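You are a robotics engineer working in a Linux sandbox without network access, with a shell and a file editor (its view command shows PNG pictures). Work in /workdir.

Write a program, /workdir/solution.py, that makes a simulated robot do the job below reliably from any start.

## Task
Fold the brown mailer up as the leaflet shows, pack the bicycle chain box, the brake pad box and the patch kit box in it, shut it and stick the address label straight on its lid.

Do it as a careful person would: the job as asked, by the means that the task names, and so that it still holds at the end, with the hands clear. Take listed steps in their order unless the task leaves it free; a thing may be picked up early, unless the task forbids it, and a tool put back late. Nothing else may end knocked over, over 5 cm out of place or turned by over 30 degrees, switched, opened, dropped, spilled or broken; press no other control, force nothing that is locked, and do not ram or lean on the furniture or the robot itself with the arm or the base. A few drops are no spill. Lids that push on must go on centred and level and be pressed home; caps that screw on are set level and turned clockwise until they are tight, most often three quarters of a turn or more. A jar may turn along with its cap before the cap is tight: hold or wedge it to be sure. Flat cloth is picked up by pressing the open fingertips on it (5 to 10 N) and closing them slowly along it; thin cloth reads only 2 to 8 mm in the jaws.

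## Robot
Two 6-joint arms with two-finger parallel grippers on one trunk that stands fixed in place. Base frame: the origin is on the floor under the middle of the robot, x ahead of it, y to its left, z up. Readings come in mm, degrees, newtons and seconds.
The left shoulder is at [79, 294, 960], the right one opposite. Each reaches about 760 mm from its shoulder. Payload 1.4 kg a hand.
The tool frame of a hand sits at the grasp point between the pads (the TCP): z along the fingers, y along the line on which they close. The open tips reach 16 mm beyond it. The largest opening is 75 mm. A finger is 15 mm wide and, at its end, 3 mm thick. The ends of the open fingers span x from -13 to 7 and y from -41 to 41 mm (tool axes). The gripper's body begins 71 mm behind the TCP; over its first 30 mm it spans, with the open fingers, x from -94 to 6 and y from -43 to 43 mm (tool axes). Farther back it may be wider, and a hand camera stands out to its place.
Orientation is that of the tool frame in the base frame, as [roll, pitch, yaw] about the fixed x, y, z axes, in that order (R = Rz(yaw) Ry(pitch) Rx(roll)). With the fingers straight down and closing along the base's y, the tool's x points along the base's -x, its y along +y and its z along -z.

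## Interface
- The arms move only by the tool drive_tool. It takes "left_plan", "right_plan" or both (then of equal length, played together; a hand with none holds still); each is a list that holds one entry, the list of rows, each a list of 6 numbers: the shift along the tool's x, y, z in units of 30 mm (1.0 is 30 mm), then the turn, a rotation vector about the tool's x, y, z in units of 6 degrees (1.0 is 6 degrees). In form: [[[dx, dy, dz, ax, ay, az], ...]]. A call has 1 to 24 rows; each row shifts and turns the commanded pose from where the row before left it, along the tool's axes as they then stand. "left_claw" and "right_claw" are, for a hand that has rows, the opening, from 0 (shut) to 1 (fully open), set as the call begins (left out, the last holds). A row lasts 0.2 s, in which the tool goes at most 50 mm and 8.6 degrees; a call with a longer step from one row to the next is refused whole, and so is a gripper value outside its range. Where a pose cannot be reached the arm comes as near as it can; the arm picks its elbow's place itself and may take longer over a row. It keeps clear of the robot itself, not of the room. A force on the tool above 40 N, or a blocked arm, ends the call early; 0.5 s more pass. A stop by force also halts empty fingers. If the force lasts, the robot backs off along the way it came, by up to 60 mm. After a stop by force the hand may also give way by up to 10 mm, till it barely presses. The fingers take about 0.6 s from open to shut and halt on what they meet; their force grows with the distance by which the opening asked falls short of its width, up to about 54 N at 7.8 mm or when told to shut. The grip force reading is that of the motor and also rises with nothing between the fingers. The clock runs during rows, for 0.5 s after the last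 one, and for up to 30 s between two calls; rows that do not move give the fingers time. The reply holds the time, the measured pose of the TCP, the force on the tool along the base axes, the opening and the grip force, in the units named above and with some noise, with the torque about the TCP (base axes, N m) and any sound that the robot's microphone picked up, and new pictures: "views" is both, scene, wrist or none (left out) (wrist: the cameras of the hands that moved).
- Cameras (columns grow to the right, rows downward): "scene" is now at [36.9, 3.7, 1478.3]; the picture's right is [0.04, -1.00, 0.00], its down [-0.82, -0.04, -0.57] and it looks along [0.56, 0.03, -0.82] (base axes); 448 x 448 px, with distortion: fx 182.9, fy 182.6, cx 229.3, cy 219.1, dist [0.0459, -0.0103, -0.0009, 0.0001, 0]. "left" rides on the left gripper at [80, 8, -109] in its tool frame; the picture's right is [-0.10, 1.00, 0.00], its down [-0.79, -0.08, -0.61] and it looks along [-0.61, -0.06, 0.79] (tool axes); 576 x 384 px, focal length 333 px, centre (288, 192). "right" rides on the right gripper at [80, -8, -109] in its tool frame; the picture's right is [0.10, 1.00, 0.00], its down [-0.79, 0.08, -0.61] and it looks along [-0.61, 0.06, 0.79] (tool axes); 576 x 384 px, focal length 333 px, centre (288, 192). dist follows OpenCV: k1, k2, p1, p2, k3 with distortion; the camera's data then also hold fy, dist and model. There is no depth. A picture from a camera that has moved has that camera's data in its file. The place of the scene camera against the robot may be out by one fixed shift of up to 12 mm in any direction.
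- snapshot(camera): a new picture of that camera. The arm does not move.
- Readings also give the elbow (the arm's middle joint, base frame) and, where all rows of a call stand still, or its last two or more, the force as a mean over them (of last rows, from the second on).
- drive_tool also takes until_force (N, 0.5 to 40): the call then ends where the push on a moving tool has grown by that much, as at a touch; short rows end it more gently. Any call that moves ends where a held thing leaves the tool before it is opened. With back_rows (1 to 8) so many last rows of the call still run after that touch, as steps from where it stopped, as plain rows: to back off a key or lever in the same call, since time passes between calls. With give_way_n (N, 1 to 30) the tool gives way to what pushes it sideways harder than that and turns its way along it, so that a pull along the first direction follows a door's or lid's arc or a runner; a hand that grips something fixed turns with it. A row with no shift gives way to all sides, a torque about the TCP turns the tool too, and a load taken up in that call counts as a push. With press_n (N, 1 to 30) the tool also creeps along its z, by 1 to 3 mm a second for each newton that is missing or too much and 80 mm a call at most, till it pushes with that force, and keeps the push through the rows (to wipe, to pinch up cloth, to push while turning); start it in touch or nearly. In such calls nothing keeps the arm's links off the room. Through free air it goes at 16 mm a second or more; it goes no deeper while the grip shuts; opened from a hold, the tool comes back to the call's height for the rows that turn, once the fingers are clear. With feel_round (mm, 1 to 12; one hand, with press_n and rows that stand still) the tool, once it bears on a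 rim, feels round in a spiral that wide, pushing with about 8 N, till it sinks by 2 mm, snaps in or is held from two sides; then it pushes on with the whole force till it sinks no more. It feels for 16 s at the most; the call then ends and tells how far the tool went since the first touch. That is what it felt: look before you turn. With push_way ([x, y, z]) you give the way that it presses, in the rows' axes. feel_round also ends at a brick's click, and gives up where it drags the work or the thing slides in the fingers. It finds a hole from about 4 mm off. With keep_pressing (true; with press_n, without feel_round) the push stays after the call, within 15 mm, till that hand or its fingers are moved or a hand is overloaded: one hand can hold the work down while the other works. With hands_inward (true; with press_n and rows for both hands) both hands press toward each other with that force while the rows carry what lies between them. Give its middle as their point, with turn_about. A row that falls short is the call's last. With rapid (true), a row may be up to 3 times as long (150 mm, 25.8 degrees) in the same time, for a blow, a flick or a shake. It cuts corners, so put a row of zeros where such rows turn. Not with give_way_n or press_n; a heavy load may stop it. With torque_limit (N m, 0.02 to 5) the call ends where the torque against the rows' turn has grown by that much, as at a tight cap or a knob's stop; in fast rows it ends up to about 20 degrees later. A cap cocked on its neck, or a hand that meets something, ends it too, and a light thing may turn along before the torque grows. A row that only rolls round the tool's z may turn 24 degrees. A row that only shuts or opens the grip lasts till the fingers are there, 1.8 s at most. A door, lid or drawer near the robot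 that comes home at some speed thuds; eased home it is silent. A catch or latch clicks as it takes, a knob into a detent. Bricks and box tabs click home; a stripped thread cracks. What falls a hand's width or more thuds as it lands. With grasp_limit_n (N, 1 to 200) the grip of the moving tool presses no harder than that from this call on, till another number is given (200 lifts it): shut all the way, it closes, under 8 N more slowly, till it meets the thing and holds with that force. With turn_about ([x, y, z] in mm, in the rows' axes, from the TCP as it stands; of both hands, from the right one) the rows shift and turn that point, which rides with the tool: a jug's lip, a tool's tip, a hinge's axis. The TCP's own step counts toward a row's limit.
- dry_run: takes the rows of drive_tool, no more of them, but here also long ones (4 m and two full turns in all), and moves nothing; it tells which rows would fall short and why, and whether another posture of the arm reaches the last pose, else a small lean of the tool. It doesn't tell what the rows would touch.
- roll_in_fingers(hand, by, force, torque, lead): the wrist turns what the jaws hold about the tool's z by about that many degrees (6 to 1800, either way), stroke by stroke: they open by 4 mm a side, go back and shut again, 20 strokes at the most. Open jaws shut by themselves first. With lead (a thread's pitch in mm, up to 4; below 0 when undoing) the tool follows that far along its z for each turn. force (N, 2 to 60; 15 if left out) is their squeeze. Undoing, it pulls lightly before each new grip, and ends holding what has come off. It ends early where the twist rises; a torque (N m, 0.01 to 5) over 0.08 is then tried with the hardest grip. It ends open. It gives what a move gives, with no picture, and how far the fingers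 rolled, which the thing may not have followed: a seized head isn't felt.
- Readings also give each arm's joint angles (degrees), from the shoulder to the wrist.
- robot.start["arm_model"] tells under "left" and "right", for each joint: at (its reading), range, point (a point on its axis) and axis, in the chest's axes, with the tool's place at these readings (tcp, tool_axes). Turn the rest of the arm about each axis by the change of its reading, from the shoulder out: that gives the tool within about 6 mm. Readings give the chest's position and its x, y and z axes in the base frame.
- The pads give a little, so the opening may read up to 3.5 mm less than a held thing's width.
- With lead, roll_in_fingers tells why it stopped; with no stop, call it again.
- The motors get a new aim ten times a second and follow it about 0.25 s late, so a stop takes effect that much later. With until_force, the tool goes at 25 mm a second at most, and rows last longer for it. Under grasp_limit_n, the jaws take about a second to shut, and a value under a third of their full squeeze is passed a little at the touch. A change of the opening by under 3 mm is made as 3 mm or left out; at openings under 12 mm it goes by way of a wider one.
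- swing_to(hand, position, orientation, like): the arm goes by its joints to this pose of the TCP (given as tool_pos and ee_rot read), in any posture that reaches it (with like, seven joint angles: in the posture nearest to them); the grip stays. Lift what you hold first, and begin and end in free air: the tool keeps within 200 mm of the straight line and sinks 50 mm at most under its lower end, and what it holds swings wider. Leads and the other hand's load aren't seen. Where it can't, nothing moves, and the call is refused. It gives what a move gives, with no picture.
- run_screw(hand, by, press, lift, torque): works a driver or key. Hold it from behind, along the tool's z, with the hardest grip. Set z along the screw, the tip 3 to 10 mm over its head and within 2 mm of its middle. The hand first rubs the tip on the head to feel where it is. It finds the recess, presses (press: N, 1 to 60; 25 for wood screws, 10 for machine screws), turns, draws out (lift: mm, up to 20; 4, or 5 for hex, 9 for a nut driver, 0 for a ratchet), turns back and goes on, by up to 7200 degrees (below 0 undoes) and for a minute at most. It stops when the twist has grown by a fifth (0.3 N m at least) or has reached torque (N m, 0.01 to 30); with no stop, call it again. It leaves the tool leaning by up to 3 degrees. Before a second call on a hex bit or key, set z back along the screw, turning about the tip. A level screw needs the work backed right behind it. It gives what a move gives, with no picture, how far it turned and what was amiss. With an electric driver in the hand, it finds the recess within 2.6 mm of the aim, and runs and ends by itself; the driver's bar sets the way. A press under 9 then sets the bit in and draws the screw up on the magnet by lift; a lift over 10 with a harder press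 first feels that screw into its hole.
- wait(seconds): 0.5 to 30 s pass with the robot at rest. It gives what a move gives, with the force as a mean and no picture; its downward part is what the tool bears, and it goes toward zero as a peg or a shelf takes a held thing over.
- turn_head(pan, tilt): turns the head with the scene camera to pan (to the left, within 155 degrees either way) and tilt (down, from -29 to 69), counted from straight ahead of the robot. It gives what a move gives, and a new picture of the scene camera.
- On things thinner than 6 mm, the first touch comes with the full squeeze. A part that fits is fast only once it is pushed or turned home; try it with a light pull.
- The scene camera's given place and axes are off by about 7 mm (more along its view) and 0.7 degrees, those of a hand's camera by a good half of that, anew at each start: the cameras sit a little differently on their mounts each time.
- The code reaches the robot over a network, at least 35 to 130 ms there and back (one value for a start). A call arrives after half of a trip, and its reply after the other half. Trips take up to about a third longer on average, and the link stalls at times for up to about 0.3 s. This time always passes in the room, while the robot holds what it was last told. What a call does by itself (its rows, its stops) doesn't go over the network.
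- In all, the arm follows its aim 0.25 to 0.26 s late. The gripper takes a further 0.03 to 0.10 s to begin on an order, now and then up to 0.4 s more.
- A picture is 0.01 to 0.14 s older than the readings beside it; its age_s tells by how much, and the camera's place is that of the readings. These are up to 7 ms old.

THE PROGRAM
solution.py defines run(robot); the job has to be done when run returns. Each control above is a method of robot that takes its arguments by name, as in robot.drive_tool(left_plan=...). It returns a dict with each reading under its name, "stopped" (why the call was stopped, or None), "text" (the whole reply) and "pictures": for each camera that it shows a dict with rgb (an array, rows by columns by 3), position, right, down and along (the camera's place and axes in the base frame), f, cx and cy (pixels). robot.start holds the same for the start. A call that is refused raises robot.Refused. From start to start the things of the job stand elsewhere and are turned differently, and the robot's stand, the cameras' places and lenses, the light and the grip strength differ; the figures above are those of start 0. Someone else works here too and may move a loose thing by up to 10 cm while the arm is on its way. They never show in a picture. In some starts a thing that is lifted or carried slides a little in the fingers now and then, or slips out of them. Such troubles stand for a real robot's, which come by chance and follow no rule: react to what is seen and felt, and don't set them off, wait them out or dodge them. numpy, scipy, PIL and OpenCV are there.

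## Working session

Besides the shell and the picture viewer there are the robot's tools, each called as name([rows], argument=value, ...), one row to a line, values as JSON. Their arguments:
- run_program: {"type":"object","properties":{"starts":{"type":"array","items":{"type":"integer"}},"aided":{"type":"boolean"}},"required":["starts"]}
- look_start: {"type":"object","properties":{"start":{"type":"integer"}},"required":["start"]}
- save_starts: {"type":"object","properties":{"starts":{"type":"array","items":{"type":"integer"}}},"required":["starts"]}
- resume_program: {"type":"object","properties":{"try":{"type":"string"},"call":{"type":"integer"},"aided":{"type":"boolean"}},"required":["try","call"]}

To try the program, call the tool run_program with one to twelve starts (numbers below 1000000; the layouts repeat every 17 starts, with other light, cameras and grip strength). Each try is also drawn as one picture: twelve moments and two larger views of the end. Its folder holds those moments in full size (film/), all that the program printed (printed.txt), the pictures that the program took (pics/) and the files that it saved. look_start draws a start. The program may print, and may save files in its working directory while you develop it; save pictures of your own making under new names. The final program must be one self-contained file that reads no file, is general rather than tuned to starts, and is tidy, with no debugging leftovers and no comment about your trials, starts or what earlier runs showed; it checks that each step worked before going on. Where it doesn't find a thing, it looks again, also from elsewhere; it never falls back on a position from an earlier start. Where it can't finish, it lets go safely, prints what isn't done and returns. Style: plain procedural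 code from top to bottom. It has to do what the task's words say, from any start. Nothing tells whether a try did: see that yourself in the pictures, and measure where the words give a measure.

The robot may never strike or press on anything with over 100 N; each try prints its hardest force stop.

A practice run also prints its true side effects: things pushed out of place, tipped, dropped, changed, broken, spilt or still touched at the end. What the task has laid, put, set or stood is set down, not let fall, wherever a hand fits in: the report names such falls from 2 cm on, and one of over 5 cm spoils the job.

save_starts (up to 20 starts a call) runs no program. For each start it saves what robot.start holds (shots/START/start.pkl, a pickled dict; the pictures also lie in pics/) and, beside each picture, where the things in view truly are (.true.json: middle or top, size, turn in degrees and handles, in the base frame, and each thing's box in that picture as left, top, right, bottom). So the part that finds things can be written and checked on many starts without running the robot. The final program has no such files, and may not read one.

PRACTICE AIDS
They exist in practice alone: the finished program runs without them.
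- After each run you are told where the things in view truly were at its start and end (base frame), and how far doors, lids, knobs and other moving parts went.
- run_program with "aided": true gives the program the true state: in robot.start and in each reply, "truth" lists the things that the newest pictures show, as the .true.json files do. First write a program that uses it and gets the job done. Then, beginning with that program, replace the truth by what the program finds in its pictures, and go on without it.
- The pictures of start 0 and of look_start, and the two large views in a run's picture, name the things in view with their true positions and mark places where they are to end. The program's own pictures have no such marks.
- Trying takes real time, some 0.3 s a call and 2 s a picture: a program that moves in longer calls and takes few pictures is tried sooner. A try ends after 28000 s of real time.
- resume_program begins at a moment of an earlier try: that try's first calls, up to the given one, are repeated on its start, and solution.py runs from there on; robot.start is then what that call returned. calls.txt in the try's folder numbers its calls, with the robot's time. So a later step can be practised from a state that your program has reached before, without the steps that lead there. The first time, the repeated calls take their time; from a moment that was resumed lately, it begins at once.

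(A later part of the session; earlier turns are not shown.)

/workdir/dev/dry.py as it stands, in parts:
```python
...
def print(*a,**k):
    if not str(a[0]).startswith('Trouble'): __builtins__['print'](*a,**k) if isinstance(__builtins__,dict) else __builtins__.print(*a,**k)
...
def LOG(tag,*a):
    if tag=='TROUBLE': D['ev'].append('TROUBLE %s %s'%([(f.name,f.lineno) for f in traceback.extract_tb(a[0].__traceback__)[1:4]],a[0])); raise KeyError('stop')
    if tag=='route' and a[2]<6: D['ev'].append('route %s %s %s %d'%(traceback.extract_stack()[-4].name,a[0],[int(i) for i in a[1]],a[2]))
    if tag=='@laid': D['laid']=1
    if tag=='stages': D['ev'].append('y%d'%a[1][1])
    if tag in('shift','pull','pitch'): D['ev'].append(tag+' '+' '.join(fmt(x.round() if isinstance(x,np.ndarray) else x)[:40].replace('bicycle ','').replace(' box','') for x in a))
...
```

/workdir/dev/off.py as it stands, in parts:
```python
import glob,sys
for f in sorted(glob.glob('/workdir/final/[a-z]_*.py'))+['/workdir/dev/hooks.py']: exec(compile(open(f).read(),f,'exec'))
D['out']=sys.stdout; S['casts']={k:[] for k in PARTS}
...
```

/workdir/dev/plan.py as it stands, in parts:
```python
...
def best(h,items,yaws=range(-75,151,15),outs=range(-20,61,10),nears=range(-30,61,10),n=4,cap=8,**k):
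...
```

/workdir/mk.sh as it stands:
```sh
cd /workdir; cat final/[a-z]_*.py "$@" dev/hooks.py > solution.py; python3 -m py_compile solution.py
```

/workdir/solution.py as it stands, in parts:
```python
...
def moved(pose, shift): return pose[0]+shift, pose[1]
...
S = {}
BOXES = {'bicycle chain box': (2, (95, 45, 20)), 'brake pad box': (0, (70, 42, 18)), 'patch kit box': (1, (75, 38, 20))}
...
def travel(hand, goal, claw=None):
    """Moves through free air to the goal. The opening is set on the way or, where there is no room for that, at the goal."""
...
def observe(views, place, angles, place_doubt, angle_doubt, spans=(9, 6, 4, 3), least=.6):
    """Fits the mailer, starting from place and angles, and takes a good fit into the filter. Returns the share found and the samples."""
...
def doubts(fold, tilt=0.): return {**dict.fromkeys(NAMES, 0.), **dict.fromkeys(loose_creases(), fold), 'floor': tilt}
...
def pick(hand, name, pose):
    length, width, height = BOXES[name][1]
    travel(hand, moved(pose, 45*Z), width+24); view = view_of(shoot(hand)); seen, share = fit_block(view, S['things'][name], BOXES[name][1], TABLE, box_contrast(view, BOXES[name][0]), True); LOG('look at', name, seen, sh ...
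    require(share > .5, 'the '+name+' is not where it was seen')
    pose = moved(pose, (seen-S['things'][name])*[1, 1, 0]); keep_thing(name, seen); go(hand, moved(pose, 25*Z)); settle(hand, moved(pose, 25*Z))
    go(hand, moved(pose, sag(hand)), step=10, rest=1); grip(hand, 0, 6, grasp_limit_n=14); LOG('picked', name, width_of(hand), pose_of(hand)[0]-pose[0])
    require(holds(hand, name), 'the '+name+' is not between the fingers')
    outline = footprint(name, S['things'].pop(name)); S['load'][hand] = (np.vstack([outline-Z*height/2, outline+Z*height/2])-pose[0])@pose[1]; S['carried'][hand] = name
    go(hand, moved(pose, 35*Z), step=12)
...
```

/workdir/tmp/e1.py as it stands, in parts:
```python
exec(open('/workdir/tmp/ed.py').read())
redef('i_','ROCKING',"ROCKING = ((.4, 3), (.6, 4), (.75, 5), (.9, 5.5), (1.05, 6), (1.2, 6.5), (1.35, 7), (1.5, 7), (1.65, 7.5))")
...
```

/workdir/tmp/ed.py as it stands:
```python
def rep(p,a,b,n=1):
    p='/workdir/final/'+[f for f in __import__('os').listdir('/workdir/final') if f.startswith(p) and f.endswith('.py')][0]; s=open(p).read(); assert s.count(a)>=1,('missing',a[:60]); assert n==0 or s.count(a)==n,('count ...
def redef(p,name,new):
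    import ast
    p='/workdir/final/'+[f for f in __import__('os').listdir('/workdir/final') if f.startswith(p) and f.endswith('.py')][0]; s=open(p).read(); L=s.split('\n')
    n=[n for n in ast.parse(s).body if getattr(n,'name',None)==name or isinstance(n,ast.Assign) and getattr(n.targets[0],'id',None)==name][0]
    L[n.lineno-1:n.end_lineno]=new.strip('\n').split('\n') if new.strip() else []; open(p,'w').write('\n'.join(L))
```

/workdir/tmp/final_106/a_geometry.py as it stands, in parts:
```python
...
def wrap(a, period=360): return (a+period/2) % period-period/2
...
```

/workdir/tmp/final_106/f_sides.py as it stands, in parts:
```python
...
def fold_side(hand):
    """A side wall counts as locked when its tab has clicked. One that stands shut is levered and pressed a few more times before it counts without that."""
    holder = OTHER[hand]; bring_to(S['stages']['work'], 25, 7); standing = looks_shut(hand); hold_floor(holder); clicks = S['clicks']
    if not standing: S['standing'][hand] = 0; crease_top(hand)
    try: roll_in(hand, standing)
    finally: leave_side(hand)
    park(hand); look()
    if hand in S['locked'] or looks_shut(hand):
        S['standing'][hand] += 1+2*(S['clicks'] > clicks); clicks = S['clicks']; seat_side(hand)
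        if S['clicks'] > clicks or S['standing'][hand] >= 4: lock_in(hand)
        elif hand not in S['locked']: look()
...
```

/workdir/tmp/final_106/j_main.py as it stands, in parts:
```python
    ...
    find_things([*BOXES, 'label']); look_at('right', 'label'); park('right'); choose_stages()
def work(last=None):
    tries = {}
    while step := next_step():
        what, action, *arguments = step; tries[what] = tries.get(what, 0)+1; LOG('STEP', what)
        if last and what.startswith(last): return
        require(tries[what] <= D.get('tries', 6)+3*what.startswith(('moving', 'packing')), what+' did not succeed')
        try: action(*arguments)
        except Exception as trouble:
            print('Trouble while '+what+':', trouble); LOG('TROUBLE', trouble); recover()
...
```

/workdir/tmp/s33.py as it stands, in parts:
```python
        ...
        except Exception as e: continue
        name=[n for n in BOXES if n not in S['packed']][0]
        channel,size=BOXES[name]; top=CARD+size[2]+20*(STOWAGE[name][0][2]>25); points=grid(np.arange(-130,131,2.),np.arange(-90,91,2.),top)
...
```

```bash
cd /workdir; sed -i "s/name=\[n for n in BOXES if n not in S\['packed'\]\]\[0\]/name=[n for n in BOXES if n not in pickle.loads(D['St'][s['call']-1])['packed']][0]/" tmp/s33.py; timeout 550 python3 tmp/s33.py
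```

```text
103 402 bi387[-44 46|-12 18] br209[-26 -2|-30 35] pa181[26 46|-26 46]
103 405 bi375[-46 44|-8 18] br249[-46 -22|-34 38] pa103[10 28|-32 35]
103 406 bi361[-42 48|-10 16] br267[-42 -15|-30 42] pa180[22 44|-28 46]
103 408 bi396[-42 48|-12 14] br239[-26 -4|-36 33] pa NONE 0 pa102[10 30|-30 23] pa145[20 48|-34 45]
103 409 bi358[-38 54|-8 20] br223[-35 -2|-34 34] pa175[24 46|-28 44]
103 410 bi373[-46 46|-8 18] br221[-28 -4|-32 35] pa101[10 28|-24 47]
103 411 bi374[-44 46|-8 16] br180[-26 -4|-40 16] pa126[8 28|-26 45] pa174[40 64|-32 44]
103 413 bi370[-44 46|-8 16] br222[-44 -22|-26 40] pa76[6 26|-28 19]
103 414 bi360[-44 46|-6 20] br211[-29 -6|-31 35] pa163[24 44|-26 46]
103 415 bi389[-44 48|-8 18] br263[-40 -11|-32 40] pa142[34 56|-28 46]
103 416 bi417[-44 48|-8 20] br216[-28 -6|-34 38] pa117[8 28|-28 41]
103 418 bi327[-38 52|8 34] br187[-28 -5|-26 28] pa134[8 28|-26 46]
104 511 bi355[-44 46|-32 -4] br254[-44 -13|-28 44] pa206[24 44|-30 42]
104 512 bi332[-42 48|-6 20] br202[-37 -2|-26 39] pa115[8 28|-28 47] pa198[6 28|-34 48]
104 513
104 514 bi386[-42 48|-8 20] br202[-39 -6|-30 32] pa112[10 30|-30 43]
104 516 bi366[-48 42|-10 16] br191[-28 -5|-32 24] pa178[26 46|-26 46]
104 519 bi186[0 42|12 36] br205[-30 -8|-28 38] pa167[26 46|-32 42]
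104 520 bi374[-44 48|-8 16] br210[-28 -6|-30 38] pa127[10 28|-26 46]
104 521 bi414[-46 46|-8 20] br228[-26 -4|-34 35] pa179[26 46|-26 46]
104 522 bi339[-42 48|10 34] br224[-26 -2|-40 20] pa116[10 30|-28 42]
104 523 bi307[-42 50|8 34] br255[-48 -24|-36 30] pa135[10 43|-32 46]
104 525 bi NONE 0 bi382[-44 48|-10 14] br195[-26 -2|-32 32] pa151[20 40|-26 46]
104 526 bi327[-44 48|12 38] br209[-28 -4|-28 38] pa103[10 28|-26 43]
105 612 bi368[-46 46|-10 14] br234[-26 -4|-36 32] pa148[8 28|-26 46]
105 613 bi358[-40 50|-8 16] br221[-28 -6|-32 38] pa182[24 44|-30 44]
105 615 bi387[-44 46|-8 18] br219[-28 -6|-38 33] pa133[12 32|-26 43] pa182[46 68|-30 46]!! pa174[48 70|-30 44]!!
105 617 bi383[-44 46|-10 16] br260[-44 -20|-26 42] pa103[8 28|-28 41]
105 619 bi299[-42 48|-8 16] br287[-44 -20|-30 44] pa199[24 44|-26 46]
105 620 bi302[-42 48|-6 20] br214[-26 -4|-32 35] pa108[10 30|-28 39]
105 621 bi398[-44 48|-12 14] br220[-28 -4|-31 40] pa193[26 46|-30 42]
105 622 bi274[-42 50|10 34] br189[-38 -4|-34 20] pa103[10 30|-26 25]
105 625 bi281[-42 48|10 34] br237[-46 -24|-32 34] pa120[10 30|-26 41]
105 626 bi343[-46 44|-10 14] br236[-44 -22|-28 40] pa96[10 30|-28 24]
105 627 bi320[-46 46|8 32] br233[-41 -4|-38 33] pa176[24 44|-34 44]
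105 628 bi290[-42 48|10 34] br216[-35 -4|-34 30] pa109[8 28|-32 38]
106 714 bi385[-38 54|-12 16] br202[-28 -6|-36 28] pa173[8 28|-36 38] pa186[34 62|-32 48] pa328[48 76|-34 44]!!
106 716 bi389[-44 48|-6 20] br258[-38 -4|-32 40] pa149[9 30|-26 47]
106 717 bi387[-46 46|-8 18] br218[-28 -6|-34 32] pa109[14 36|-28 41] pa184[38 60|-34 42]
106 718 bi323[-42 48|10 34] br189[-42 -6|-28 28] pa89[7 26|-30 24]
106 720 bi364[-42 50|-10 14] br193[-26 -2|-28 38] pa193[26 46|-26 46] pa210[56 78|-31 42]!! pa157[60 78|-28 42]!!
106 721
106 722 bi388[-42 50|-10 18] br162[-26 -4|-30 18] pa99[6 26|-28 42]
106 723 bi374[-44 48|-8 18] br208[-26 -4|-32 37] pa190[24 44|-32 40]
106 724 bi356[-48 44|8 34] br196[-32 -5|-32 28] pa110[8 29|-31 29]
106 725 bi401[-46 44|-8 20] br200[-30 -6|-32 28] pa183[26 46|-32 48]
106 726 bi253[-46 44|10 34] br224[-28 -4|-38 32] pa111[10 28|-26 46]
106 730 bi173[-4 50|12 38] br223[-26 -4|-34 32] pa122[10 30|-28 43]
```

```bash
cd /workdir; (sh dry_all.sh > tmp/dry.txt 2>&1 &) ; sed -n 1,19p final/a_geometry.py; grep -n "#" final/*.py | cut -c1-170; grep -n "\bD\b" final/*.py | cut -c1-200; grep -n "LOG" final/*.py | grep -E "(if|else|for|while|try|except)[^;]*: *LOG" | cut -c1-220
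```

```text
"""Folds the brown mailer, packs the three boxes in it, shuts it and sticks the address label on its lid.

Lengths are in mm, angles in degrees and forces in N. A pose is a pair (position, rotation matrix) in the base frame.
The mailer's frame has its origin on the table under the middle of its floor, x to the right, y to the lid and z up.
Points given for one hand use that frame mirrored, so that x always runs out toward that hand's side.
"""
import math
import re
from contextlib import suppress
import cv2
import numpy as np
from scipy.ndimage import map_coordinates
from scipy.optimize import least_squares
from scipy.sparse.csgraph import shortest_path
from scipy.spatial.distance import cdist
from scipy.spatial.transform import Rotation
#: Geometry
X, Y, Z = np.eye(3)
DOWN = np.diag([-1., 1, -1])
final/a_geometry.py:17:#: Geometry
final/a_geometry.py:44:#: The arms
final/a_geometry.py:87:#: The mailer's panels: parent, a point on the crease, the crease's axis and the outline on the flat blank
final/b_vision.py:1:#: Pictures. A view is a picture with the camera's true pose ('R', 'eye') and the maps made from it
final/c_motion.py:1:#: What the program knows, kept in S. A hand's errors are six joint offsets, a turn and a shift of its camera, and a shift of its arm
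final/c_motion.py:29:#: Moving
final/c_motion.py:99:#: Keeping clear of things. A block is a rotation, a middle and half its size
final/c_motion.py:173:#: Poses in the mailer's frame, mirrored for the hand
final/d_looking.py:1:#: Looking. One Kalman filter holds the errors of both hands and of the scene camera, and the mailer's place
final/e_walls.py:1:#: Holding the mailer down and moving it
final/e_walls.py:75:#: The front and back walls. Card springs back by two fifths, so each crease is bent far past square
final/e_walls.py:145:#: The ears. Each row of a table gives a fold angle and how the hand leans there
final/f_sides.py:1:#: The side walls: outer wall, top strip and inner wall, whose tab locks in a slot of the floor
final/g_boxes.py:1:#: The three boxes. Each has a place in the mailer, the hand's lean there, and the leans along the box with which it may be taken for that
final/h_lid.py:1:#: The lid: its wings, its tuck flap, and shutting it. Leans are counted from upright toward the front
final/i_label.py:1:#: The label. Its near edge lies between the jaws, and it may hang down from them
final/j_main.py:1:#: The job
final/j_main.py:63:        require(tries[what] <= D.get('tries', 6)+3*what.startswith(('moving', 'packing')), what+' did not succeed')
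```

```bash
cd /workdir; cat > fmt.py <<'EOF'
"""Builds the tidy final program from final/*.py."""
import ast, glob, io, itertools, sys, textwrap, tokenize
W = 120
src = ''.join(open(f).read().rstrip('\n')+'\n' for f in sorted(glob.glob('/workdir/final/[a-z]_*.py')))
src = src.replace("D.get('tries', 6)", '6').replace('def work(last=None)', 'def work()').replace('        if last and what.startswith(last): return\n', '')
src = '\n'.join('__section__(%r)' % l[3:] if l.startswith('#: ') else l for l in src.split('\n'))
tree = ast.parse(src)
def is_log(n): return isinstance(n, ast.Expr) and isinstance(n.value, ast.Call) and getattr(n.value.func, 'id', '') == 'LOG'
for node in ast.walk(tree):
    for field in ('body', 'orelse', 'finalbody'):
        body = getattr(node, field, None)
        if isinstance(body, list) and body:
            kept = [n for n in body if not is_log(n)]; assert kept, ('empty body', node.lineno); setattr(node, field, kept)
assert not [n for n in ast.walk(tree) if isinstance(n, ast.Name) and n.id in ('LOG', 'D')]
loads = {n.id for n in ast.walk(tree) if isinstance(n, ast.Name) and isinstance(n.ctx, ast.Load)}
for top in tree.body:
    names = [top.name] if isinstance(top, ast.FunctionDef) else [n.id for t in getattr(top, 'targets', []) for n in ast.walk(t) if isinstance(n, ast.Name)]
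    names += [(a.asname or a.name) for a in getattr(top, 'names', [])]
    for name in names:
        if name not in loads and name != 'run': print('UNUSED global', name)
    if isinstance(top, ast.FunctionDef):
        used = {n.id for n in ast.walk(top) if isinstance(n, ast.Name) and isinstance(n.ctx, ast.Load)}
        made = {n.id for n in ast.walk(top) if isinstance(n, ast.Name) and isinstance(n.ctx, ast.Store)} | {a.arg for a in ast.walk(top) if isinstance(a, ast.arg)}
        made |= {h.name for h in ast.walk(top) if isinstance(h, ast.ExceptHandler) and h.name} | {f.name for f in ast.walk(top) if isinstance(f, ast.FunctionDef) and f is not top}
        if made-used-{'_'}: print('UNUSED in', top.name, made-used-{'_'})
def text(node, bare=False):
    s = ast.unparse(node)
    if bare and isinstance(node, (ast.Tuple, ast.NamedExpr)) and len(getattr(node, 'elts', 'xx')) > 1 and s[0] == '(': s = s[1:-1]
    return s
def tokens(s):
    return [t for t in tokenize.generate_tokens(io.StringIO(s).readline) if t.string.strip()]
def layout(s, indent, header):
    """Best way to break one logical line, as (cost, lines); None if there is none."""
    T = tokens(s); stack = []; opens = []; cands = []; in_for = set(); in_lambda = set()
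    for i, t in enumerate(T):
        prev = T[i-1] if i else None; owner = stack[-1] if stack else None; opens.append(tuple(stack))
        if stack and t.string not in ')]}':
            binary = prev.type != tokenize.OP and prev.string not in ('in', 'if', 'else', 'and', 'or', 'not', 'for') or prev.string in ')]}'
            c = None
            if owner in in_for or owner in in_lambda: pass
            elif prev.string == ',': c = 0
            elif prev.string in '([{' and prev.type == tokenize.OP: c = 3
            elif t.string == 'for': c = -1
            elif t.string in ('if', 'else'): c = 1
            elif t.string in ('and', 'or'): c = .5
            elif t.string in ('<', '>', '<=', '>=', '==', '!='): c = 2
            elif t.string in ('+', '-', '&', '|') and binary: c = 2.5
            elif t.string in ('*', '@', '/') and binary: c = 6
            if c is not None:
                o = T[owner]; subscript = o.string == '[' and owner and (T[owner-1].type == tokenize.NAME and T[owner-1].string not in ('in', 'or', 'and', 'else', 'return', 'if') or T[owner-1].string in ')]')
                cands.append((i, c+3.5*len(stack)+20*subscript))
        if t.string == 'for': in_for.add(owner)
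        if t.string == 'in': in_for.discard(owner)
        if t.string == 'lambda': in_lambda.add(owner)
        if t.string == ':': in_lambda.discard(owner)
        if t.type == tokenize.OP and t.string in '([{': stack.append(i)
        if t.type == tokenize.OP and t.string in ')]}': stack.pop()
    pos = [t.start[1] for t in T]; end = [t.end[1] for t in T]; best = [None]
    def search(first, col, aligned, lines, cost):
        if best[0] and cost+10*((len(s)-pos[first]+col-1)//W) >= best[0][0]: return
        if col+len(s)-pos[first] <= W:
            best[0] = (cost+3*(len(s)-pos[first] < 14), lines+[' '*col+s[pos[first]:]]) if not best[0] or cost+3*(len(s)-pos[first] < 14) < best[0][0] else best[0]; return
        for i, c in cands[::-1]:
            if i <= first or col+end[i-1]-pos[first] > W: continue
            now = dict(aligned)
            for o in opens[i]:
                if o >= first: now[o] = col+end[o]-pos[first] if o != i-1 else col+4+4*(header and not lines)
            nxt = now[opens[i][-1]]
            if header and nxt == indent+4: nxt += 4; now[opens[i][-1]] = nxt
            if nxt > 92: continue
            extra = 4*sum(1 for j, _ in cands if first < j < i and len(opens[j]) < len(opens[first]) and T[j-1].string == ',' and lines) 
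            search(i, nxt, now, lines+[' '*col+s[pos[first]:end[i-1]]], cost+10+c+min(extra, 4)+max(0, nxt-60)/12+(W-(col+end[i-1]-pos[first]))/90)
    search(0, indent, {}, [], 0)
    return best[0]
def line(indent, head, value='', tail=''):
    s = head+value+tail
    if indent+len(s) <= W: return [' '*indent+s]
    options = [layout(s, indent, tail == ':')]
    if value:
        o = layout(head+'('+value+')'+tail, indent, tail == ':')
        if o:
            options.append((o[0]-2.5, o[1])) if not options[0] or o[0]-2.5 < options[0][0] else None
    options = [o for o in options if o]; assert options, s
    return min(options, key=lambda o: o[0])[1]
def docstring(s, indent):
    paragraphs = [p for p in textwrap.dedent(s.replace('\n', '\n'+' '*0)).split('\n\n')]; pad = ' '*indent
    if not indent: return ('"""'+s+'"""').split('\n')
    paragraphs = [' '.join(p.split()) for p in paragraphs]
    if len(paragraphs) == 1 and indent+len(paragraphs[0])+6 <= W: return [pad+'"""'+paragraphs[0]+'"""']
    paragraphs[0] = '"""'+paragraphs[0]; out = []
    for p in paragraphs: out += textwrap.wrap(p, W, initial_indent=pad, subsequent_indent=pad)+['']
    return out[:-1]+[pad+'"""']
def suite(body, indent):
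    out = []
    for k, n in enumerate(body):
        before = body[k-1] if k else None; gap = 1 if indent else 2; is_def = lambda n: isinstance(n, ast.FunctionDef)
        is_section = lambda n: isinstance(n, ast.Expr) and isinstance(n.value, ast.Call) and getattr(n.value.func, 'id', '') == '__section__'
        if is_section(n):
            title, _, rest = n.value.args[0].value.partition('. ')
            out += ['', '', '# '+'-'*(W-2)]+['# '+l for l in textwrap.wrap(title+('. '+rest+'.' if rest else ''), W-2)]+['# '+'-'*(W-2)]; continue
        if before is not None: out += ['']*(1 if is_section(before) else gap if is_def(n) or is_def(before) else 0)
        if isinstance(n, ast.Expr) and isinstance(n.value, ast.Constant): out += docstring(n.value.value, indent)
        elif is_def(n): out += line(indent, 'def %s(%s)' % (n.name, ast.unparse(n.args)), '', ':')+suite(n.body, indent+4)
        elif isinstance(n, ast.If):
            word = 'if '
            while True:
                out += line(indent, word, text(n.test, True), ':')+suite(n.body, indent+4)
                if len(n.orelse) == 1 and isinstance(n.orelse[0], ast.If): n = n.orelse[0]; word = 'elif '
                else: break
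            if n.orelse: out += [' '*indent+'else:']+suite(n.orelse, indent+4)
        elif isinstance(n, (ast.For, ast.While)):
            out += (line(indent, 'for %s in ' % text(n.target, True), text(n.iter), ':') if isinstance(n, ast.For) else line(indent, 'while ', text(n.test, True), ':'))+suite(n.body, indent+4)
            if n.orelse: out += [' '*indent+'else:']+suite(n.orelse, indent+4)
        elif isinstance(n, ast.With): out += line(indent, 'with '+', '.join(map(ast.unparse, n.items)), '', ':')+suite(n.body, indent+4)
        elif isinstance(n, ast.Try):
            out += [' '*indent+'try:']+suite(n.body, indent+4); assert not n.orelse
            for h in n.handlers: out += [' '*indent+'except '+text(h.type)+(' as '+h.name if h.name else '')+':']+suite(h.body, indent+4)
            if n.finalbody: out += [' '*indent+'finally:']+suite(n.finalbody, indent+4)
        elif isinstance(n, ast.Assign): out += line(indent, ''.join(text(t, True)+' = ' for t in n.targets), text(n.value, indent > 0))
        elif isinstance(n, ast.AugAssign): out += line(indent, text(n)[:-len(text(n.value))], text(n.value))
        elif isinstance(n, ast.Return) and n.value: out += line(indent, 'return ', text(n.value, True))
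        else: out += line(indent, text(n))
        if isinstance(n, (ast.Import, ast.ImportFrom)) and getattr(n, 'module', '') == 'contextlib': out += ['']
    return out
result = '\n'.join(suite(tree.body, 0))+'\n'
def canon(t):
    t.body = [n for n in t.body if not (isinstance(n, ast.Expr) and isinstance(n.value, ast.Call) and getattr(n.value.func, 'id', '') == '__section__')]
    for n in ast.walk(t):
        if isinstance(n, ast.Expr) and isinstance(n.value, ast.Constant): n.value.value = ' '.join(n.value.value.split())
    return ast.dump(t)
assert canon(ast.parse(result)) == canon(tree), 'not equivalent'
open('/workdir/tidy.py', 'w').write(result); print('tidy.py', result.count('\n'), 'lines', len(result), 'bytes; longest', max(map(len, result.split('\n'))))
EOF
time python3 fmt.py
```

```text
UNUSED in refine {'count'}
UNUSED in pick {'length'}
tidy.py 2990 lines 124757 bytes; longest 120
real	2m35.129s
user	1m47.603s
sys	0m0.032s
```

```bash
cd /workdir; cat tmp/dry.txt | grep -o -E "^== [0-9]+ calls [0-9]+|TROUBLE.*|CRASH.*" | tr '\n' ' '; echo; grep -n "def refine" -A4 final/d_looking.py; sed -n '/^def panel_table/,/^def panel_poses/p;/^def overhang/,/^def stow/p' tidy.py; sed -n '/^# The job/,/^def let_go/p' tidy.py
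```

```text
157:def refine(view, shift=1.):
158-    """Refines from close by where a hand is against the mailer, by about shift. Returns the share of its outline found."""
159-    share, count = observe([view], S['place'], S['angles'], (shift, shift, shift/2), doubts(2., 2.*(S['angles']['floor'] > 1)), (int(10+2*shift), 9, 6, 4, 3), .65); LOG('sight', view['camera'], share, count)
160-    return share
161-def sighted(hand, shift=1.):
def panel_table():
    panels = {'floor': (None, None, None, symmetric([(88.4, -49.2), (88.4, 49.2)])), 'front': ('floor', (
        0, -49.2), -X, symmetric([(0.1, -93.8), (5, -95.2), (8.7, -99), (10, -104), (85, -104), (85, -49.2)])),
              'back': ('floor', (0, 49.2), X, symmetric([(85, 49.2), (85, 104)])),
              'lid': ('back', (0, 104), X, symmetric([(80, 104), (77, 107), (77, 199)])), 'tuck': (
                  'lid', (0, 199), X, symmetric([(72.8, 199), (72.8, 226), (70.3, 236), (63.3, 244.3), (50, 248.2)]))}
    for hand in HANDS:
        for name, parent, outline in (
                ('front ear', 'front',
                 [(85, -102), (104.4, -101.2), (130, -86), (130, -56.2), (127.5, -52.7), (85, -52.7)]),
                ('back ear', 'back', [(85, 52.7), (127.5, 52.7), (130, 56.2), (130, 86), (104.4, 101.2), (85, 102)]),
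                ('wing', 'lid', [(77, 107), (80.3, 107), (90.9, 110.1), (102.2, 117.5), (113.8, 132.1), (123.3, 147.6),
                                 (123.3, 176.5), (77, 192)]),
                ('outer', 'floor', [(88.4, -50.7), (143.6, -50.7), (143.6, 50.7), (88.4, 50.7)]),
                ('top', hand + ' outer', [(143.6, -46.7), (150.3, -46.5), (150.3, 46.5), (143.6, 46.7)]),
                ('inner', hand + ' top', [(150.3, -46.5), (203.8, -44), (203.8, 44), (150.3, 46.5)])):
            panels[hand + ' ' + name] = (parent, (-SIDE[hand] * outline[0][0], 0), SIDE[hand] * Y,
                                         mirrored(outline) if hand == 'left' else outline)
    return panels


PANELS = panel_table()
NAMES = list(PANELS)
OUTLINES = [np.array([(x, y, 0.0) for x, y in panel[3]]) for panel in PANELS.values()]


def panel_poses(place, angles):
def overhang(hand, name):
    """Looks into the mailer. Returns how far a box juts over its walls or into the wings' way, as a shift in the room;
    None if it is not there.
    """
    channel, size = BOXES[name]
    top = CARD + size[2] + 20 * (STOWAGE[name][0][2] > 25)
    points = grid(np.arange(-130, 131, 2.0), np.arange(-90, 91, 2.0), top)
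    travel(hand, viewpoint(hand, spot('right', STOWAGE[name][0]), 10, 0, 0, 300), 0)
    shot = shoot(hand)
    read_mailer([view_of(shot)], {})
    view = view_of(shot)
    coloured = sample(tint(view, channel) * view['open'],
                      project(view, spot('right', 0 * Z) + points @ axes_for('right').T)) > 0.6
    patches = cv2.connectedComponents(cv2.erode(coloured.astype(np.uint8), np.ones((2, 2))))[1]
    within = (patches > 0) & (abs(points[..., :2]) < [80, 48]).all(2)
    if within.sum() < 40:
        return None
    low, high = np.percentile(points[np.isin(patches, patches[within])], (1, 99), axis=0)
    inside = np.array([66, 51, 99])
    return way('right', (high - inside).clip(0) + (low + inside).clip(None, 0))


def stow(hand, name):
# The job
# ----------------------------------------------------------------------------------------------------------------------

def choose_stages():
    """Chooses the places at which the mailer is worked on, within both arms' reach and clear of what stands round it.
    """
    blocks = fixed_blocks()[1:]
    place = S['place']

    def lying(place):
        return min(18, distance_to(blocks, [*place[:2], TABLE] + EDGE_POINT @ rot_z(place[2]).T))

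    def working(place):
        S['place'] = place
        poses = [(hand, pose) for hand in HANDS for pose in (forking(hand, 215, 14, 47, 40), behind_ear(
            hand, 'back', 80, -24, 55), behind_ear(hand, 'back', 80, 60, 36))]
        return min(16, *[distance_to(blocks, *beads(hand, pose, 40)) for hand, pose in poses])

    flat = max(np.array([(372, y, -90.0) for y in (42, 50, 58)]), key=lying)
    work = max(np.array([(410, y, -91.0) for y in (76, 86, 66, 96, 56, 46, 36)]), key=working)
    S['stages'] = {'flat': flat, 'stood': np.array([385, 50, -67.0]), 'over': np.array([412, 70, -68.0]), 'work': work}
    S['place'] = place
    S['open mailer'] = [block(work, (186, 108, 58)), block(work, (290, 110, 220), offset=90)]


def next_step():
    """The first thing that is still to do, as its description, a function and its arguments; None when all is done."""
    angles = S['angles']
    unlocked = [hand for hand in HANDS[::-1] if hand not in S['locked']]
    for name in in_the_way() if unlocked else []:
        return 'moving the ' + name + ' aside', clear_away, name
    if blank():
        return 'raising the front and back walls', raise_walls
    if len(unlocked) == 2 and all((len(open_ears(hand)) == 2 for hand in HANDS)):
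        if angles['back'] < 68:
            return 'folding the back wall', fold_back
        if angles['front'] < 70:
            return 'folding the front wall', fold_front
    for hand in unlocked:
        if open_ears(hand):
            return 'folding the ' + hand + ' ears', fold_ears, hand
    for hand in unlocked:
        return 'folding the ' + hand + ' side wall', fold_side, hand
    for name in BOXES:
        if name not in S['packed']:
            return 'packing the ' + name, pack, name
    if 25 < lid_lean() < 60:
        return 'opening the lid again', open_lid
    if lid_lean() < 60:
        for hand in HANDS[::-1]:
            if angles[hand + ' wing'] < 80:
                return 'folding the ' + hand + ' wing', fold_wing, hand
        if angles['tuck'] < 38:
            return 'bending the tuck flap', bend_tuck
    if not S['shut']:
        return 'shutting the lid', shut_lid
    return {'on its dispenser': ('taking the label', take_label), 'in the hand': ('laying the label on', lay_label),
            'on the lid': ('smoothing the label', smooth_label)}.get(S['label'])


def let_go(hands=HANDS):
```

```bash
cd /workdir; grep -n "observe(" final/*.py | cut -c1-140; sed -n 31,46p final/d_looking.py; sleep 100; cat tmp/dry.txt | grep -o -E "^== [0-9]+ calls [0-9]+|TROUBLE.*|CRASH.*" | tr '\n' ' '
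```

```text
final/d_looking.py:31:def observe(views, place, angles, place_doubt, angle_doubt, spans=(9, 6, 4, 3), least=.6):
final/d_looking.py:66:        share = observe([view], S['place'], S['angles'], (40, 40, 20), doubts(.5), least=.35)[0]; LOG('found', S['plac
final/d_looking.py:101:                if observe([view], place, dict.fromkeys(NAMES, 0.), (.1, .1, .05), doubts(.3), (20, 14, 9, 6, 4, 3), 
final/d_looking.py:127:    def fitted(found, least): return observe(views, *found, (10, 10, 5), {**doubts(6., 6.*('floor' in names)), 'lid':
final/d_looking.py:159:    share, count = observe([view], S['place'], S['angles'], (shift, shift, shift/2), doubts(2., 2.*(S['angles']['floo
final/h_lid.py:60:    share = observe([view], S['place'], best, (3, 3, 2), {**doubts(1.), 'lid': 5, 'tuck': 8, hand+' wing': 3}, (16, 12, 9,
def observe(views, place, angles, place_doubt, angle_doubt, spans=(9, 6, 4, 3), least=.6):
    """Fits the mailer, starting from place and angles, and takes a good fit into the filter. Returns the share found and the samples."""
    doubt = S['doubt'].copy(); jump = place-S['place']; jump[2] = wrap(jump[2])
    doubt[PLACE, PLACE] += np.diag(np.square(place_doubt)+(norm(jump[:2]) > 8)*jump**2)
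    slopes = np.zeros((20+6*len(views), 39)); slopes[:3, PLACE] = np.eye(3); noise = [1e-3]*3+[max(angle_doubt[name], .01) for name in NAMES]
    for i, view in enumerate(views):
        error = S['error'][view['camera']]; noise += [.02]*3+[.1]*3 if view['camera'] == 'scene' else [.3]*3+[.8]*3
        for j, e in enumerate(np.eye(len(error))):
            R, eye = camera_pose(view, error+.05*e); slopes[20+6*i:26+6*i, PARTS[view['camera']].start+j] = np.r_[turn_of(view['R'].T@R), eye-view['eye']]/.05
    prior = slopes@doubt@slopes.T+np.diag(np.square(noise)); rest = np.r_[[angles[name] for name in NAMES], np.zeros(6*len(views))]; mean = np.r_[place-jump, rest]
    x, covariance, share, count = fit_mailer(views, np.r_[place, rest], mean, prior, spans)
    if share >= least:
        gain = doubt@slopes.T@np.linalg.inv(prior); change = gain@(x-mean); S['doubt'] = doubt+gain@(covariance-prior)@gain.T
        S['place'] = np.array([x[0], x[1], wrap(x[2]+90)-90]); S['angles'] = dict(zip(NAMES, x[3:20]))
        for name, part in PARTS.items(): S['error'][name] = S['error'][name]+change[part]
    return share, count
== 0 calls 561 == 1 calls 584 == 2 calls 578 == 3 calls 561 == 4 calls 561 == 5 calls 566 == 6 calls 609 == 7 calls 583 == 8 calls 562 == 9 calls 583 == 10 calls 573 == 11 calls 572 == 12 calls 566 == 13 calls 574 == 14 calls 572 == 15 calls 575 == 16 calls 573 
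```

```bash
cd /workdir; cat > tmp/e2.py <<'EOF'
exec(open('/workdir/tmp/ed.py').read())
rep('d_',"share, count = observe([view], S['place'], S['angles'], (shift, shift, shift/2), doubts(2., 2.*(S['angles']['floor'] > 1)), (int(10+2*shift), 9, 6, 4, 3), .65); LOG('sight', view['camera'], share, count)",
 "share = observe([view], S['place'], S['angles'], (shift, shift, shift/2), doubts(2., 2.*(S['angles']['floor'] > 1)), (int(10+2*shift), 9, 6, 4, 3), .65)[0]; LOG('sight', view['camera'], share)")
rep('g_',"    length, width, height = BOXES[name][1]\n    travel(hand, moved(pose, 45*Z)","    width, height = BOXES[name][1][1:]\n    travel(hand, moved(pose, 45*Z)")
EOF
python3 tmp/e2.py; cp -r final tmp/final_109; sh mk.sh; grep -c . solution.py; tail -3 solution.py | cut -c1-100; grep -n "def main" solution.py; python3 dev/dry.py 3 | grep -o -E "^== [0-9]+ calls [0-9]+|TROUBLE.*|CRASH.*"
```

```text
1475
    k = D['known']; h = hand[0]; ow, wt, iw = [k.get(h+n, 0) for n in ('ow', 'wt', 'iw')]
    x = 88.4+55.2*cos(ow)+6.7*cos(ow+wt)+56.05*cos(ow+wt+iw); z = 55.2*sin(ow)+6.7*sin(ow+wt)+56.05*
    print(D['base']+D['calls'], tag, got(hand).round(), (-np.array(S['read'][hand+'_wrist_force'])@a
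== 3 calls 561
```

run_program(starts=[721,817,821,829,830,831,822,819,825,827,832,816], aided=false)

```text
start 721: the program ran to its end; ended at 1645 s after 974 calls; force stops 1, the hardest at 40 N; side effects: none; picture: runs/109_start721/film.png
truly, at the start (base frame, mm): brown mailer middle [444.0, -48.0, 751.0], turned -53.0 degrees; bicycle chain box middle [360.0, 280.0, 760.0], turned -56.0 degrees; brown mailer inside top [447.0, -46.0, 753.0], turned -53.0 degrees; brake pad box middle [469.0, 208.0, 759.0], turned -97.0 degrees; patch kit box middle [326.0, -269.0, 760.0], turned -115.0 degrees; address label middle [441.0, -313.0, 826.0], turned -92.0 degrees; brown mailer front wall middle [383.0, -94.0, 751.0], turned to 0.0 degrees (shut 90.0, open 0.0); brown mailer right front ear middle [447.0, -178.0, 751.0], turned to -0.0 degrees (shut 90.0, open 0.0); brown mailer left inner wall middle [338.0, 93.0, 751.0], turned to -0.0 degrees (shut 90.0, open 0.0); brown mailer left wall top middle [356.0, 69.0, 751.0], turned to -0.0 degrees (shut 90.0, open 0.0); brown mailer left outer wall middle [375.0, 45.0, 751.0], turned to -0.0 degrees (shut 90.0, open 0.0); label feeder middle [494.0, -315.0, 787.0], turned -92.0 degrees; brown mailer right outer wall middle [513.0, -141.0, 751.0], turned to -0.0 degrees (shut 90.0, open 0.0); brown mailer left front ear middle [320.0, -8.0, 751.0], turned to -0.0 degrees (shut 90.0, open 0.0); brown mailer left back ear middle [441.0, 82.0, 751.0], turned to 0.0 degrees (shut 90.0, open 0.0); brown mailer right wall top middle [532.0, -166.0, 751.0], turned to -0.0 degrees (shut 90.0, open 0.0)
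truly, at the end (base frame, mm): address label middle [413.0, 30.0, 806.0], turned -98.0 degrees; brown mailer left wall top middle [427.0, 133.0, 806.0], turned to 93.4 degrees (shut 90.0, open 0.0); brown mailer left outer wall middle [427.0, 137.0, 779.0], turned to 89.5 degrees (shut 90.0, open 0.0); brown mailer left inner wall middle [426.0, 130.0, 779.0], turned to 85.8 degrees (shut 90.0, open 0.0); label feeder middle [486.0, -314.0, 787.0], turned -92.0 degrees; brown mailer front wall middle [366.0, 56.0, 779.0], turned to 89.1 degrees (shut 90.0, open 0.0); brown mailer tuck flap middle [368.0, 56.0, 778.0], turned to 88.0 degrees (shut 90.0, open 0.0); brown mailer lid middle [415.0, 49.0, 804.0], turned to 91.5 degrees (shut 90.0, open 0.0); brown mailer right wall top middle [402.0, -35.0, 807.0], turned to 85.8 degrees (shut 90.0, open 0.0); brown mailer right outer wall middle [402.0, -39.0, 779.0], turned to 89.5 degrees (shut 90.0, open 0.0); brown mailer right inner wall middle [403.0, -32.0, 780.0], turned to 93.4 degrees (shut 90.0, open 0.0); brown mailer back wall middle [462.0, 42.0, 779.0], turned to 91.3 degrees (shut 90.0, open 0.0); shaker hood middle [461.0, 640.0, 1065.0], turned to -0.0 degrees (shut 0.0, open 100.0); shaker carriage middle [490.0, 640.0, 971.0], slid to 0.0 (shut -12.0, open 12.0)
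truly, parts that move: brown mailer front wall turns from 90 (shut) to 0 (open) degrees: 0 at the start, -2.8 to 147 on the way, 89.1 at the end; brown mailer right front ear turns from 90 (shut) to 0 (open) degrees: -0 at the start, -24.5 to 137.8 on the way, 89.4 at the end; brown mailer left inner wall turns from 90 (shut) to 0 (open) degrees: -0 at the start, -0 to 108.4 on the way, 85.8 at the end; brown mailer left wall top turns from 90 (shut) to 0 (open) degrees: -0 at the start, -0 to 98.8 on the way, 93.4 at the end; brown mailer left outer wall turns from 90 (shut) to 0 (open) degrees: -0 at the start, -0 to 90.5 on the way, 89.5 at the end; brown mailer right outer wall turns from 90 (shut) to 0 (open) degrees: -0 at the start, -0 to 91.2 on the way, 89.5 at the end; brown mailer left front ear turns from 90 (shut) to 0 (open) degrees: -0 at the start, -24.5 to 137.7 on the way, 89.4 at the end; brown mailer left back ear turns from 90 (shut) to 0 (open) degrees: 0 at the start, -18.2 to 141.9 on the way, 89.4 at the end
Trouble while raising the front and back walls: the arm was stopped: stopped in row 2 (left hand): the force on the tool passed its limit at 40 N (the readings are from after the stop); the commanded pose is now the measured one
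The mailer is packed, shut and labelled.

start 817: the program ran to its end; ended at 1784 s after 1153 calls; force stops 1, the hardest at 50 N; side effects: post label is still touched; picture: runs/109_start817/film.png
truly, at the start (base frame, mm): brown mailer middle [370.0, -9.0, 751.0], turned -98.0 degrees; bicycle chain box middle [367.0, 281.0, 760.0], turned -141.0 degrees; brown mailer inside top [374.0, -10.0, 753.0], turned -98.0 degrees; brake pad box middle [512.0, 241.0, 759.0], turned -166.0 degrees; patch kit box middle [328.0, -309.0, 760.0], turned 170.0 degrees; address label middle [419.0, -367.0, 826.0], turned -91.0 degrees; brown mailer right inner wall middle [345.0, -185.0, 751.0], turned to -0.0 degrees (shut 90.0, open 0.0); brown mailer right wall top middle [349.0, -155.0, 751.0], turned to -0.0 degrees (shut 90.0, open 0.0); brown mailer right front ear middle [281.0, -104.0, 751.0], turned to -0.0 degrees (shut 90.0, open 0.0); brown mailer left front ear middle [311.0, 106.0, 751.0], turned to -0.0 degrees (shut 90.0, open 0.0); brown mailer right outer wall middle [353.0, -124.0, 751.0], turned to -0.0 degrees (shut 90.0, open 0.0); brown mailer front wall middle [294.0, 1.0, 751.0], turned to 0.0 degrees (shut 90.0, open 0.0); brown mailer left outer wall middle [386.0, 105.0, 751.0], turned to -0.0 degrees (shut 90.0, open 0.0); brown mailer right back ear middle [429.0, -125.0, 751.0], turned to 0.0 degrees (shut 90.0, open 0.0); brown mailer left wall top middle [391.0, 136.0, 751.0], turned to -0.0 degrees (shut 90.0, open 0.0); brown mailer left inner wall middle [395.0, 166.0, 751.0], turned to -0.0 degrees (shut 90.0, open 0.0)
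truly, at the end (base frame, mm): address label middle [242.0, -287.0, 933.0], turned -151.0 degrees; label feeder middle [406.0, -356.0, 787.0], turned -94.0 degrees; brown mailer left wall top middle [416.0, 155.0, 806.0], turned to 94.2 degrees (shut 90.0, open 0.0); brown mailer left outer wall middle [416.0, 158.0, 779.0], turned to 89.5 degrees (shut 90.0, open 0.0); brown mailer left lid wing middle [416.0, 146.0, 784.0], turned to 91.4 degrees (shut 90.0, open 0.0); brown mailer left inner wall middle [415.0, 151.0, 779.0], turned to 85.1 degrees (shut 90.0, open 0.0); brown mailer front wall middle [362.0, 72.0, 779.0], turned to 89.1 degrees (shut 90.0, open 0.0); brown mailer tuck flap middle [365.0, 72.0, 778.0], turned to 88.0 degrees (shut 90.0, open 0.0); brown mailer lid middle [412.0, 69.0, 804.0], turned to 91.5 degrees (shut 90.0, open 0.0); brown mailer right wall top middle [408.0, -16.0, 807.0], turned to 85.1 degrees (shut 90.0, open 0.0); brown mailer back wall middle [460.0, 67.0, 779.0], turned to 91.3 degrees (shut 90.0, open 0.0); brown mailer right outer wall middle [407.0, -19.0, 779.0], turned to 89.5 degrees (shut 90.0, open 0.0); brown mailer right inner wall middle [408.0, -12.0, 780.0], turned to 94.1 degrees (shut 90.0, open 0.0); shaker hood middle [461.0, 640.0, 1065.0], turned to -0.0 degrees (shut 0.0, open 100.0); shaker carriage middle [490.0, 640.0, 971.0], slid to 0.0 (shut -12.0, open 12.0)
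truly, parts that move: brown mailer right inner wall turns from 90 (shut) to 0 (open) degrees: -0 at the start, -0 to 108.1 on the way, 94.1 at the end; brown mailer right wall top turns from 90 (shut) to 0 (open) degrees: -0 at the start, -0 to 99 on the way, 85.1 at the end; brown mailer right front ear turns from 90 (shut) to 0 (open) degrees: -0 at the start, -28.1 to 137.3 on the way, 89.4 at the end; brown mailer left front ear turns from 90 (shut) to 0 (open) degrees: -0 at the start, -28.1 to 136.9 on the way, 89.4 at the end; brown mailer right outer wall turns from 90 (shut) to 0 (open) degrees: -0 at the start, -0 to 90.6 on the way, 89.5 at the end; brown mailer front wall turns from 90 (shut) to 0 (open) degrees: 0 at the start, -10.3 to 148.7 on the way, 89.1 at the end; brown mailer left outer wall turns from 90 (shut) to 0 (open) degrees: -0 at the start, -0 to 90.4 on the way, 89.5 at the end; brown mailer right back ear turns from 90 (shut) to 0 (open) degrees: 0 at the start, -1.2 to 144.8 on the way, 89.4 at the end
Trouble while taking the label: the arm was stopped: stopped in row 1 (right hand): the force on the tool passed its limit at 50 N (the readings are from after the stop); the commanded pose is now the measured one
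Trouble while taking the label: the label could not be measured
Trouble while taking the label: the label could not be measured
Trouble while taking the label: the label could not be measured
Trouble while taking the label: the label could not be measured
Trouble while taking the label: the label could not be measured
Stopping: taking the label did not succeed
Not done: the label is not stuck on

start 821: the program ran to its end; ended at 1649 s after 982 calls; force stops 0; side effects: none; picture: runs/109_start821/film.png
truly, at the start (base frame, mm): brown mailer middle [442.0, 130.0, 751.0], turned -99.0 degrees; bicycle chain box middle [641.0, 286.0, 760.0], turned 112.0 degrees; brown mailer inside top [446.0, 129.0, 753.0], turned -99.0 degrees; brake pad box middle [359.0, 370.0, 759.0], turned -67.0 degrees; patch kit box middle [485.0, -286.0, 760.0], turned -64.0 degrees; address label middle [558.0, -169.0, 826.0], turned -76.0 degrees; brown mailer left front ear middle [384.0, 246.0, 751.0], turned to -0.0 degrees (shut 90.0, open 0.0); brown mailer front wall middle [367.0, 141.0, 751.0], turned to 0.0 degrees (shut 90.0, open 0.0); brown mailer right inner wall middle [415.0, -45.0, 751.0], turned to -0.0 degrees (shut 90.0, open 0.0); brown mailer right wall top middle [420.0, -16.0, 751.0], turned to -0.0 degrees (shut 90.0, open 0.0); brown mailer right front ear middle [352.0, 36.0, 751.0], turned to -0.0 degrees (shut 90.0, open 0.0); brown mailer left outer wall middle [460.0, 244.0, 751.0], turned to -0.0 degrees (shut 90.0, open 0.0); brown mailer right outer wall middle [424.0, 15.0, 751.0], turned to -0.0 degrees (shut 90.0, open 0.0); brown mailer left wall top middle [465.0, 275.0, 751.0], turned to -0.0 degrees (shut 90.0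, open 0.0); brown mailer left inner wall middle [469.0, 304.0, 751.0], turned to -0.0 degrees (shut 90.0, open 0.0); brown mailer right back ear middle [500.0, 13.0, 751.0], turned to 0.0 degrees (shut 90.0, open 0.0)
truly, at the end (base frame, mm): address label middle [400.0, 62.0, 806.0], turned -95.0 degrees; brown mailer left wall top middle [404.0, 166.0, 806.0], turned to 94.1 degrees (shut 90.0, open 0.0); brown mailer left outer wall middle [404.0, 170.0, 779.0], turned to 89.5 degrees (shut 90.0, open 0.0); brown mailer left inner wall middle [404.0, 163.0, 779.0], turned to 85.1 degrees (shut 90.0, open 0.0); brown mailer front wall middle [348.0, 85.0, 779.0], turned to 89.1 degrees (shut 90.0, open 0.0); brown mailer tuck flap middle [351.0, 85.0, 778.0], turned to 88.0 degrees (shut 90.0, open 0.0); brown mailer lid middle [398.0, 82.0, 804.0], turned to 91.5 degrees (shut 90.0, open 0.0); brown mailer back wall middle [446.0, 78.0, 779.0], turned to 91.3 degrees (shut 90.0, open 0.0); brown mailer right wall top middle [391.0, -3.0, 807.0], turned to 85.1 degrees (shut 90.0, open 0.0); brown mailer right outer wall middle [391.0, -7.0, 779.0], turned to 89.5 degrees (shut 90.0, open 0.0); brown mailer right inner wall middle [391.0, 0.0, 780.0], turned to 94.2 degrees (shut 90.0, open 0.0); label feeder middle [611.0, -156.0, 787.0], turned -76.0 degrees
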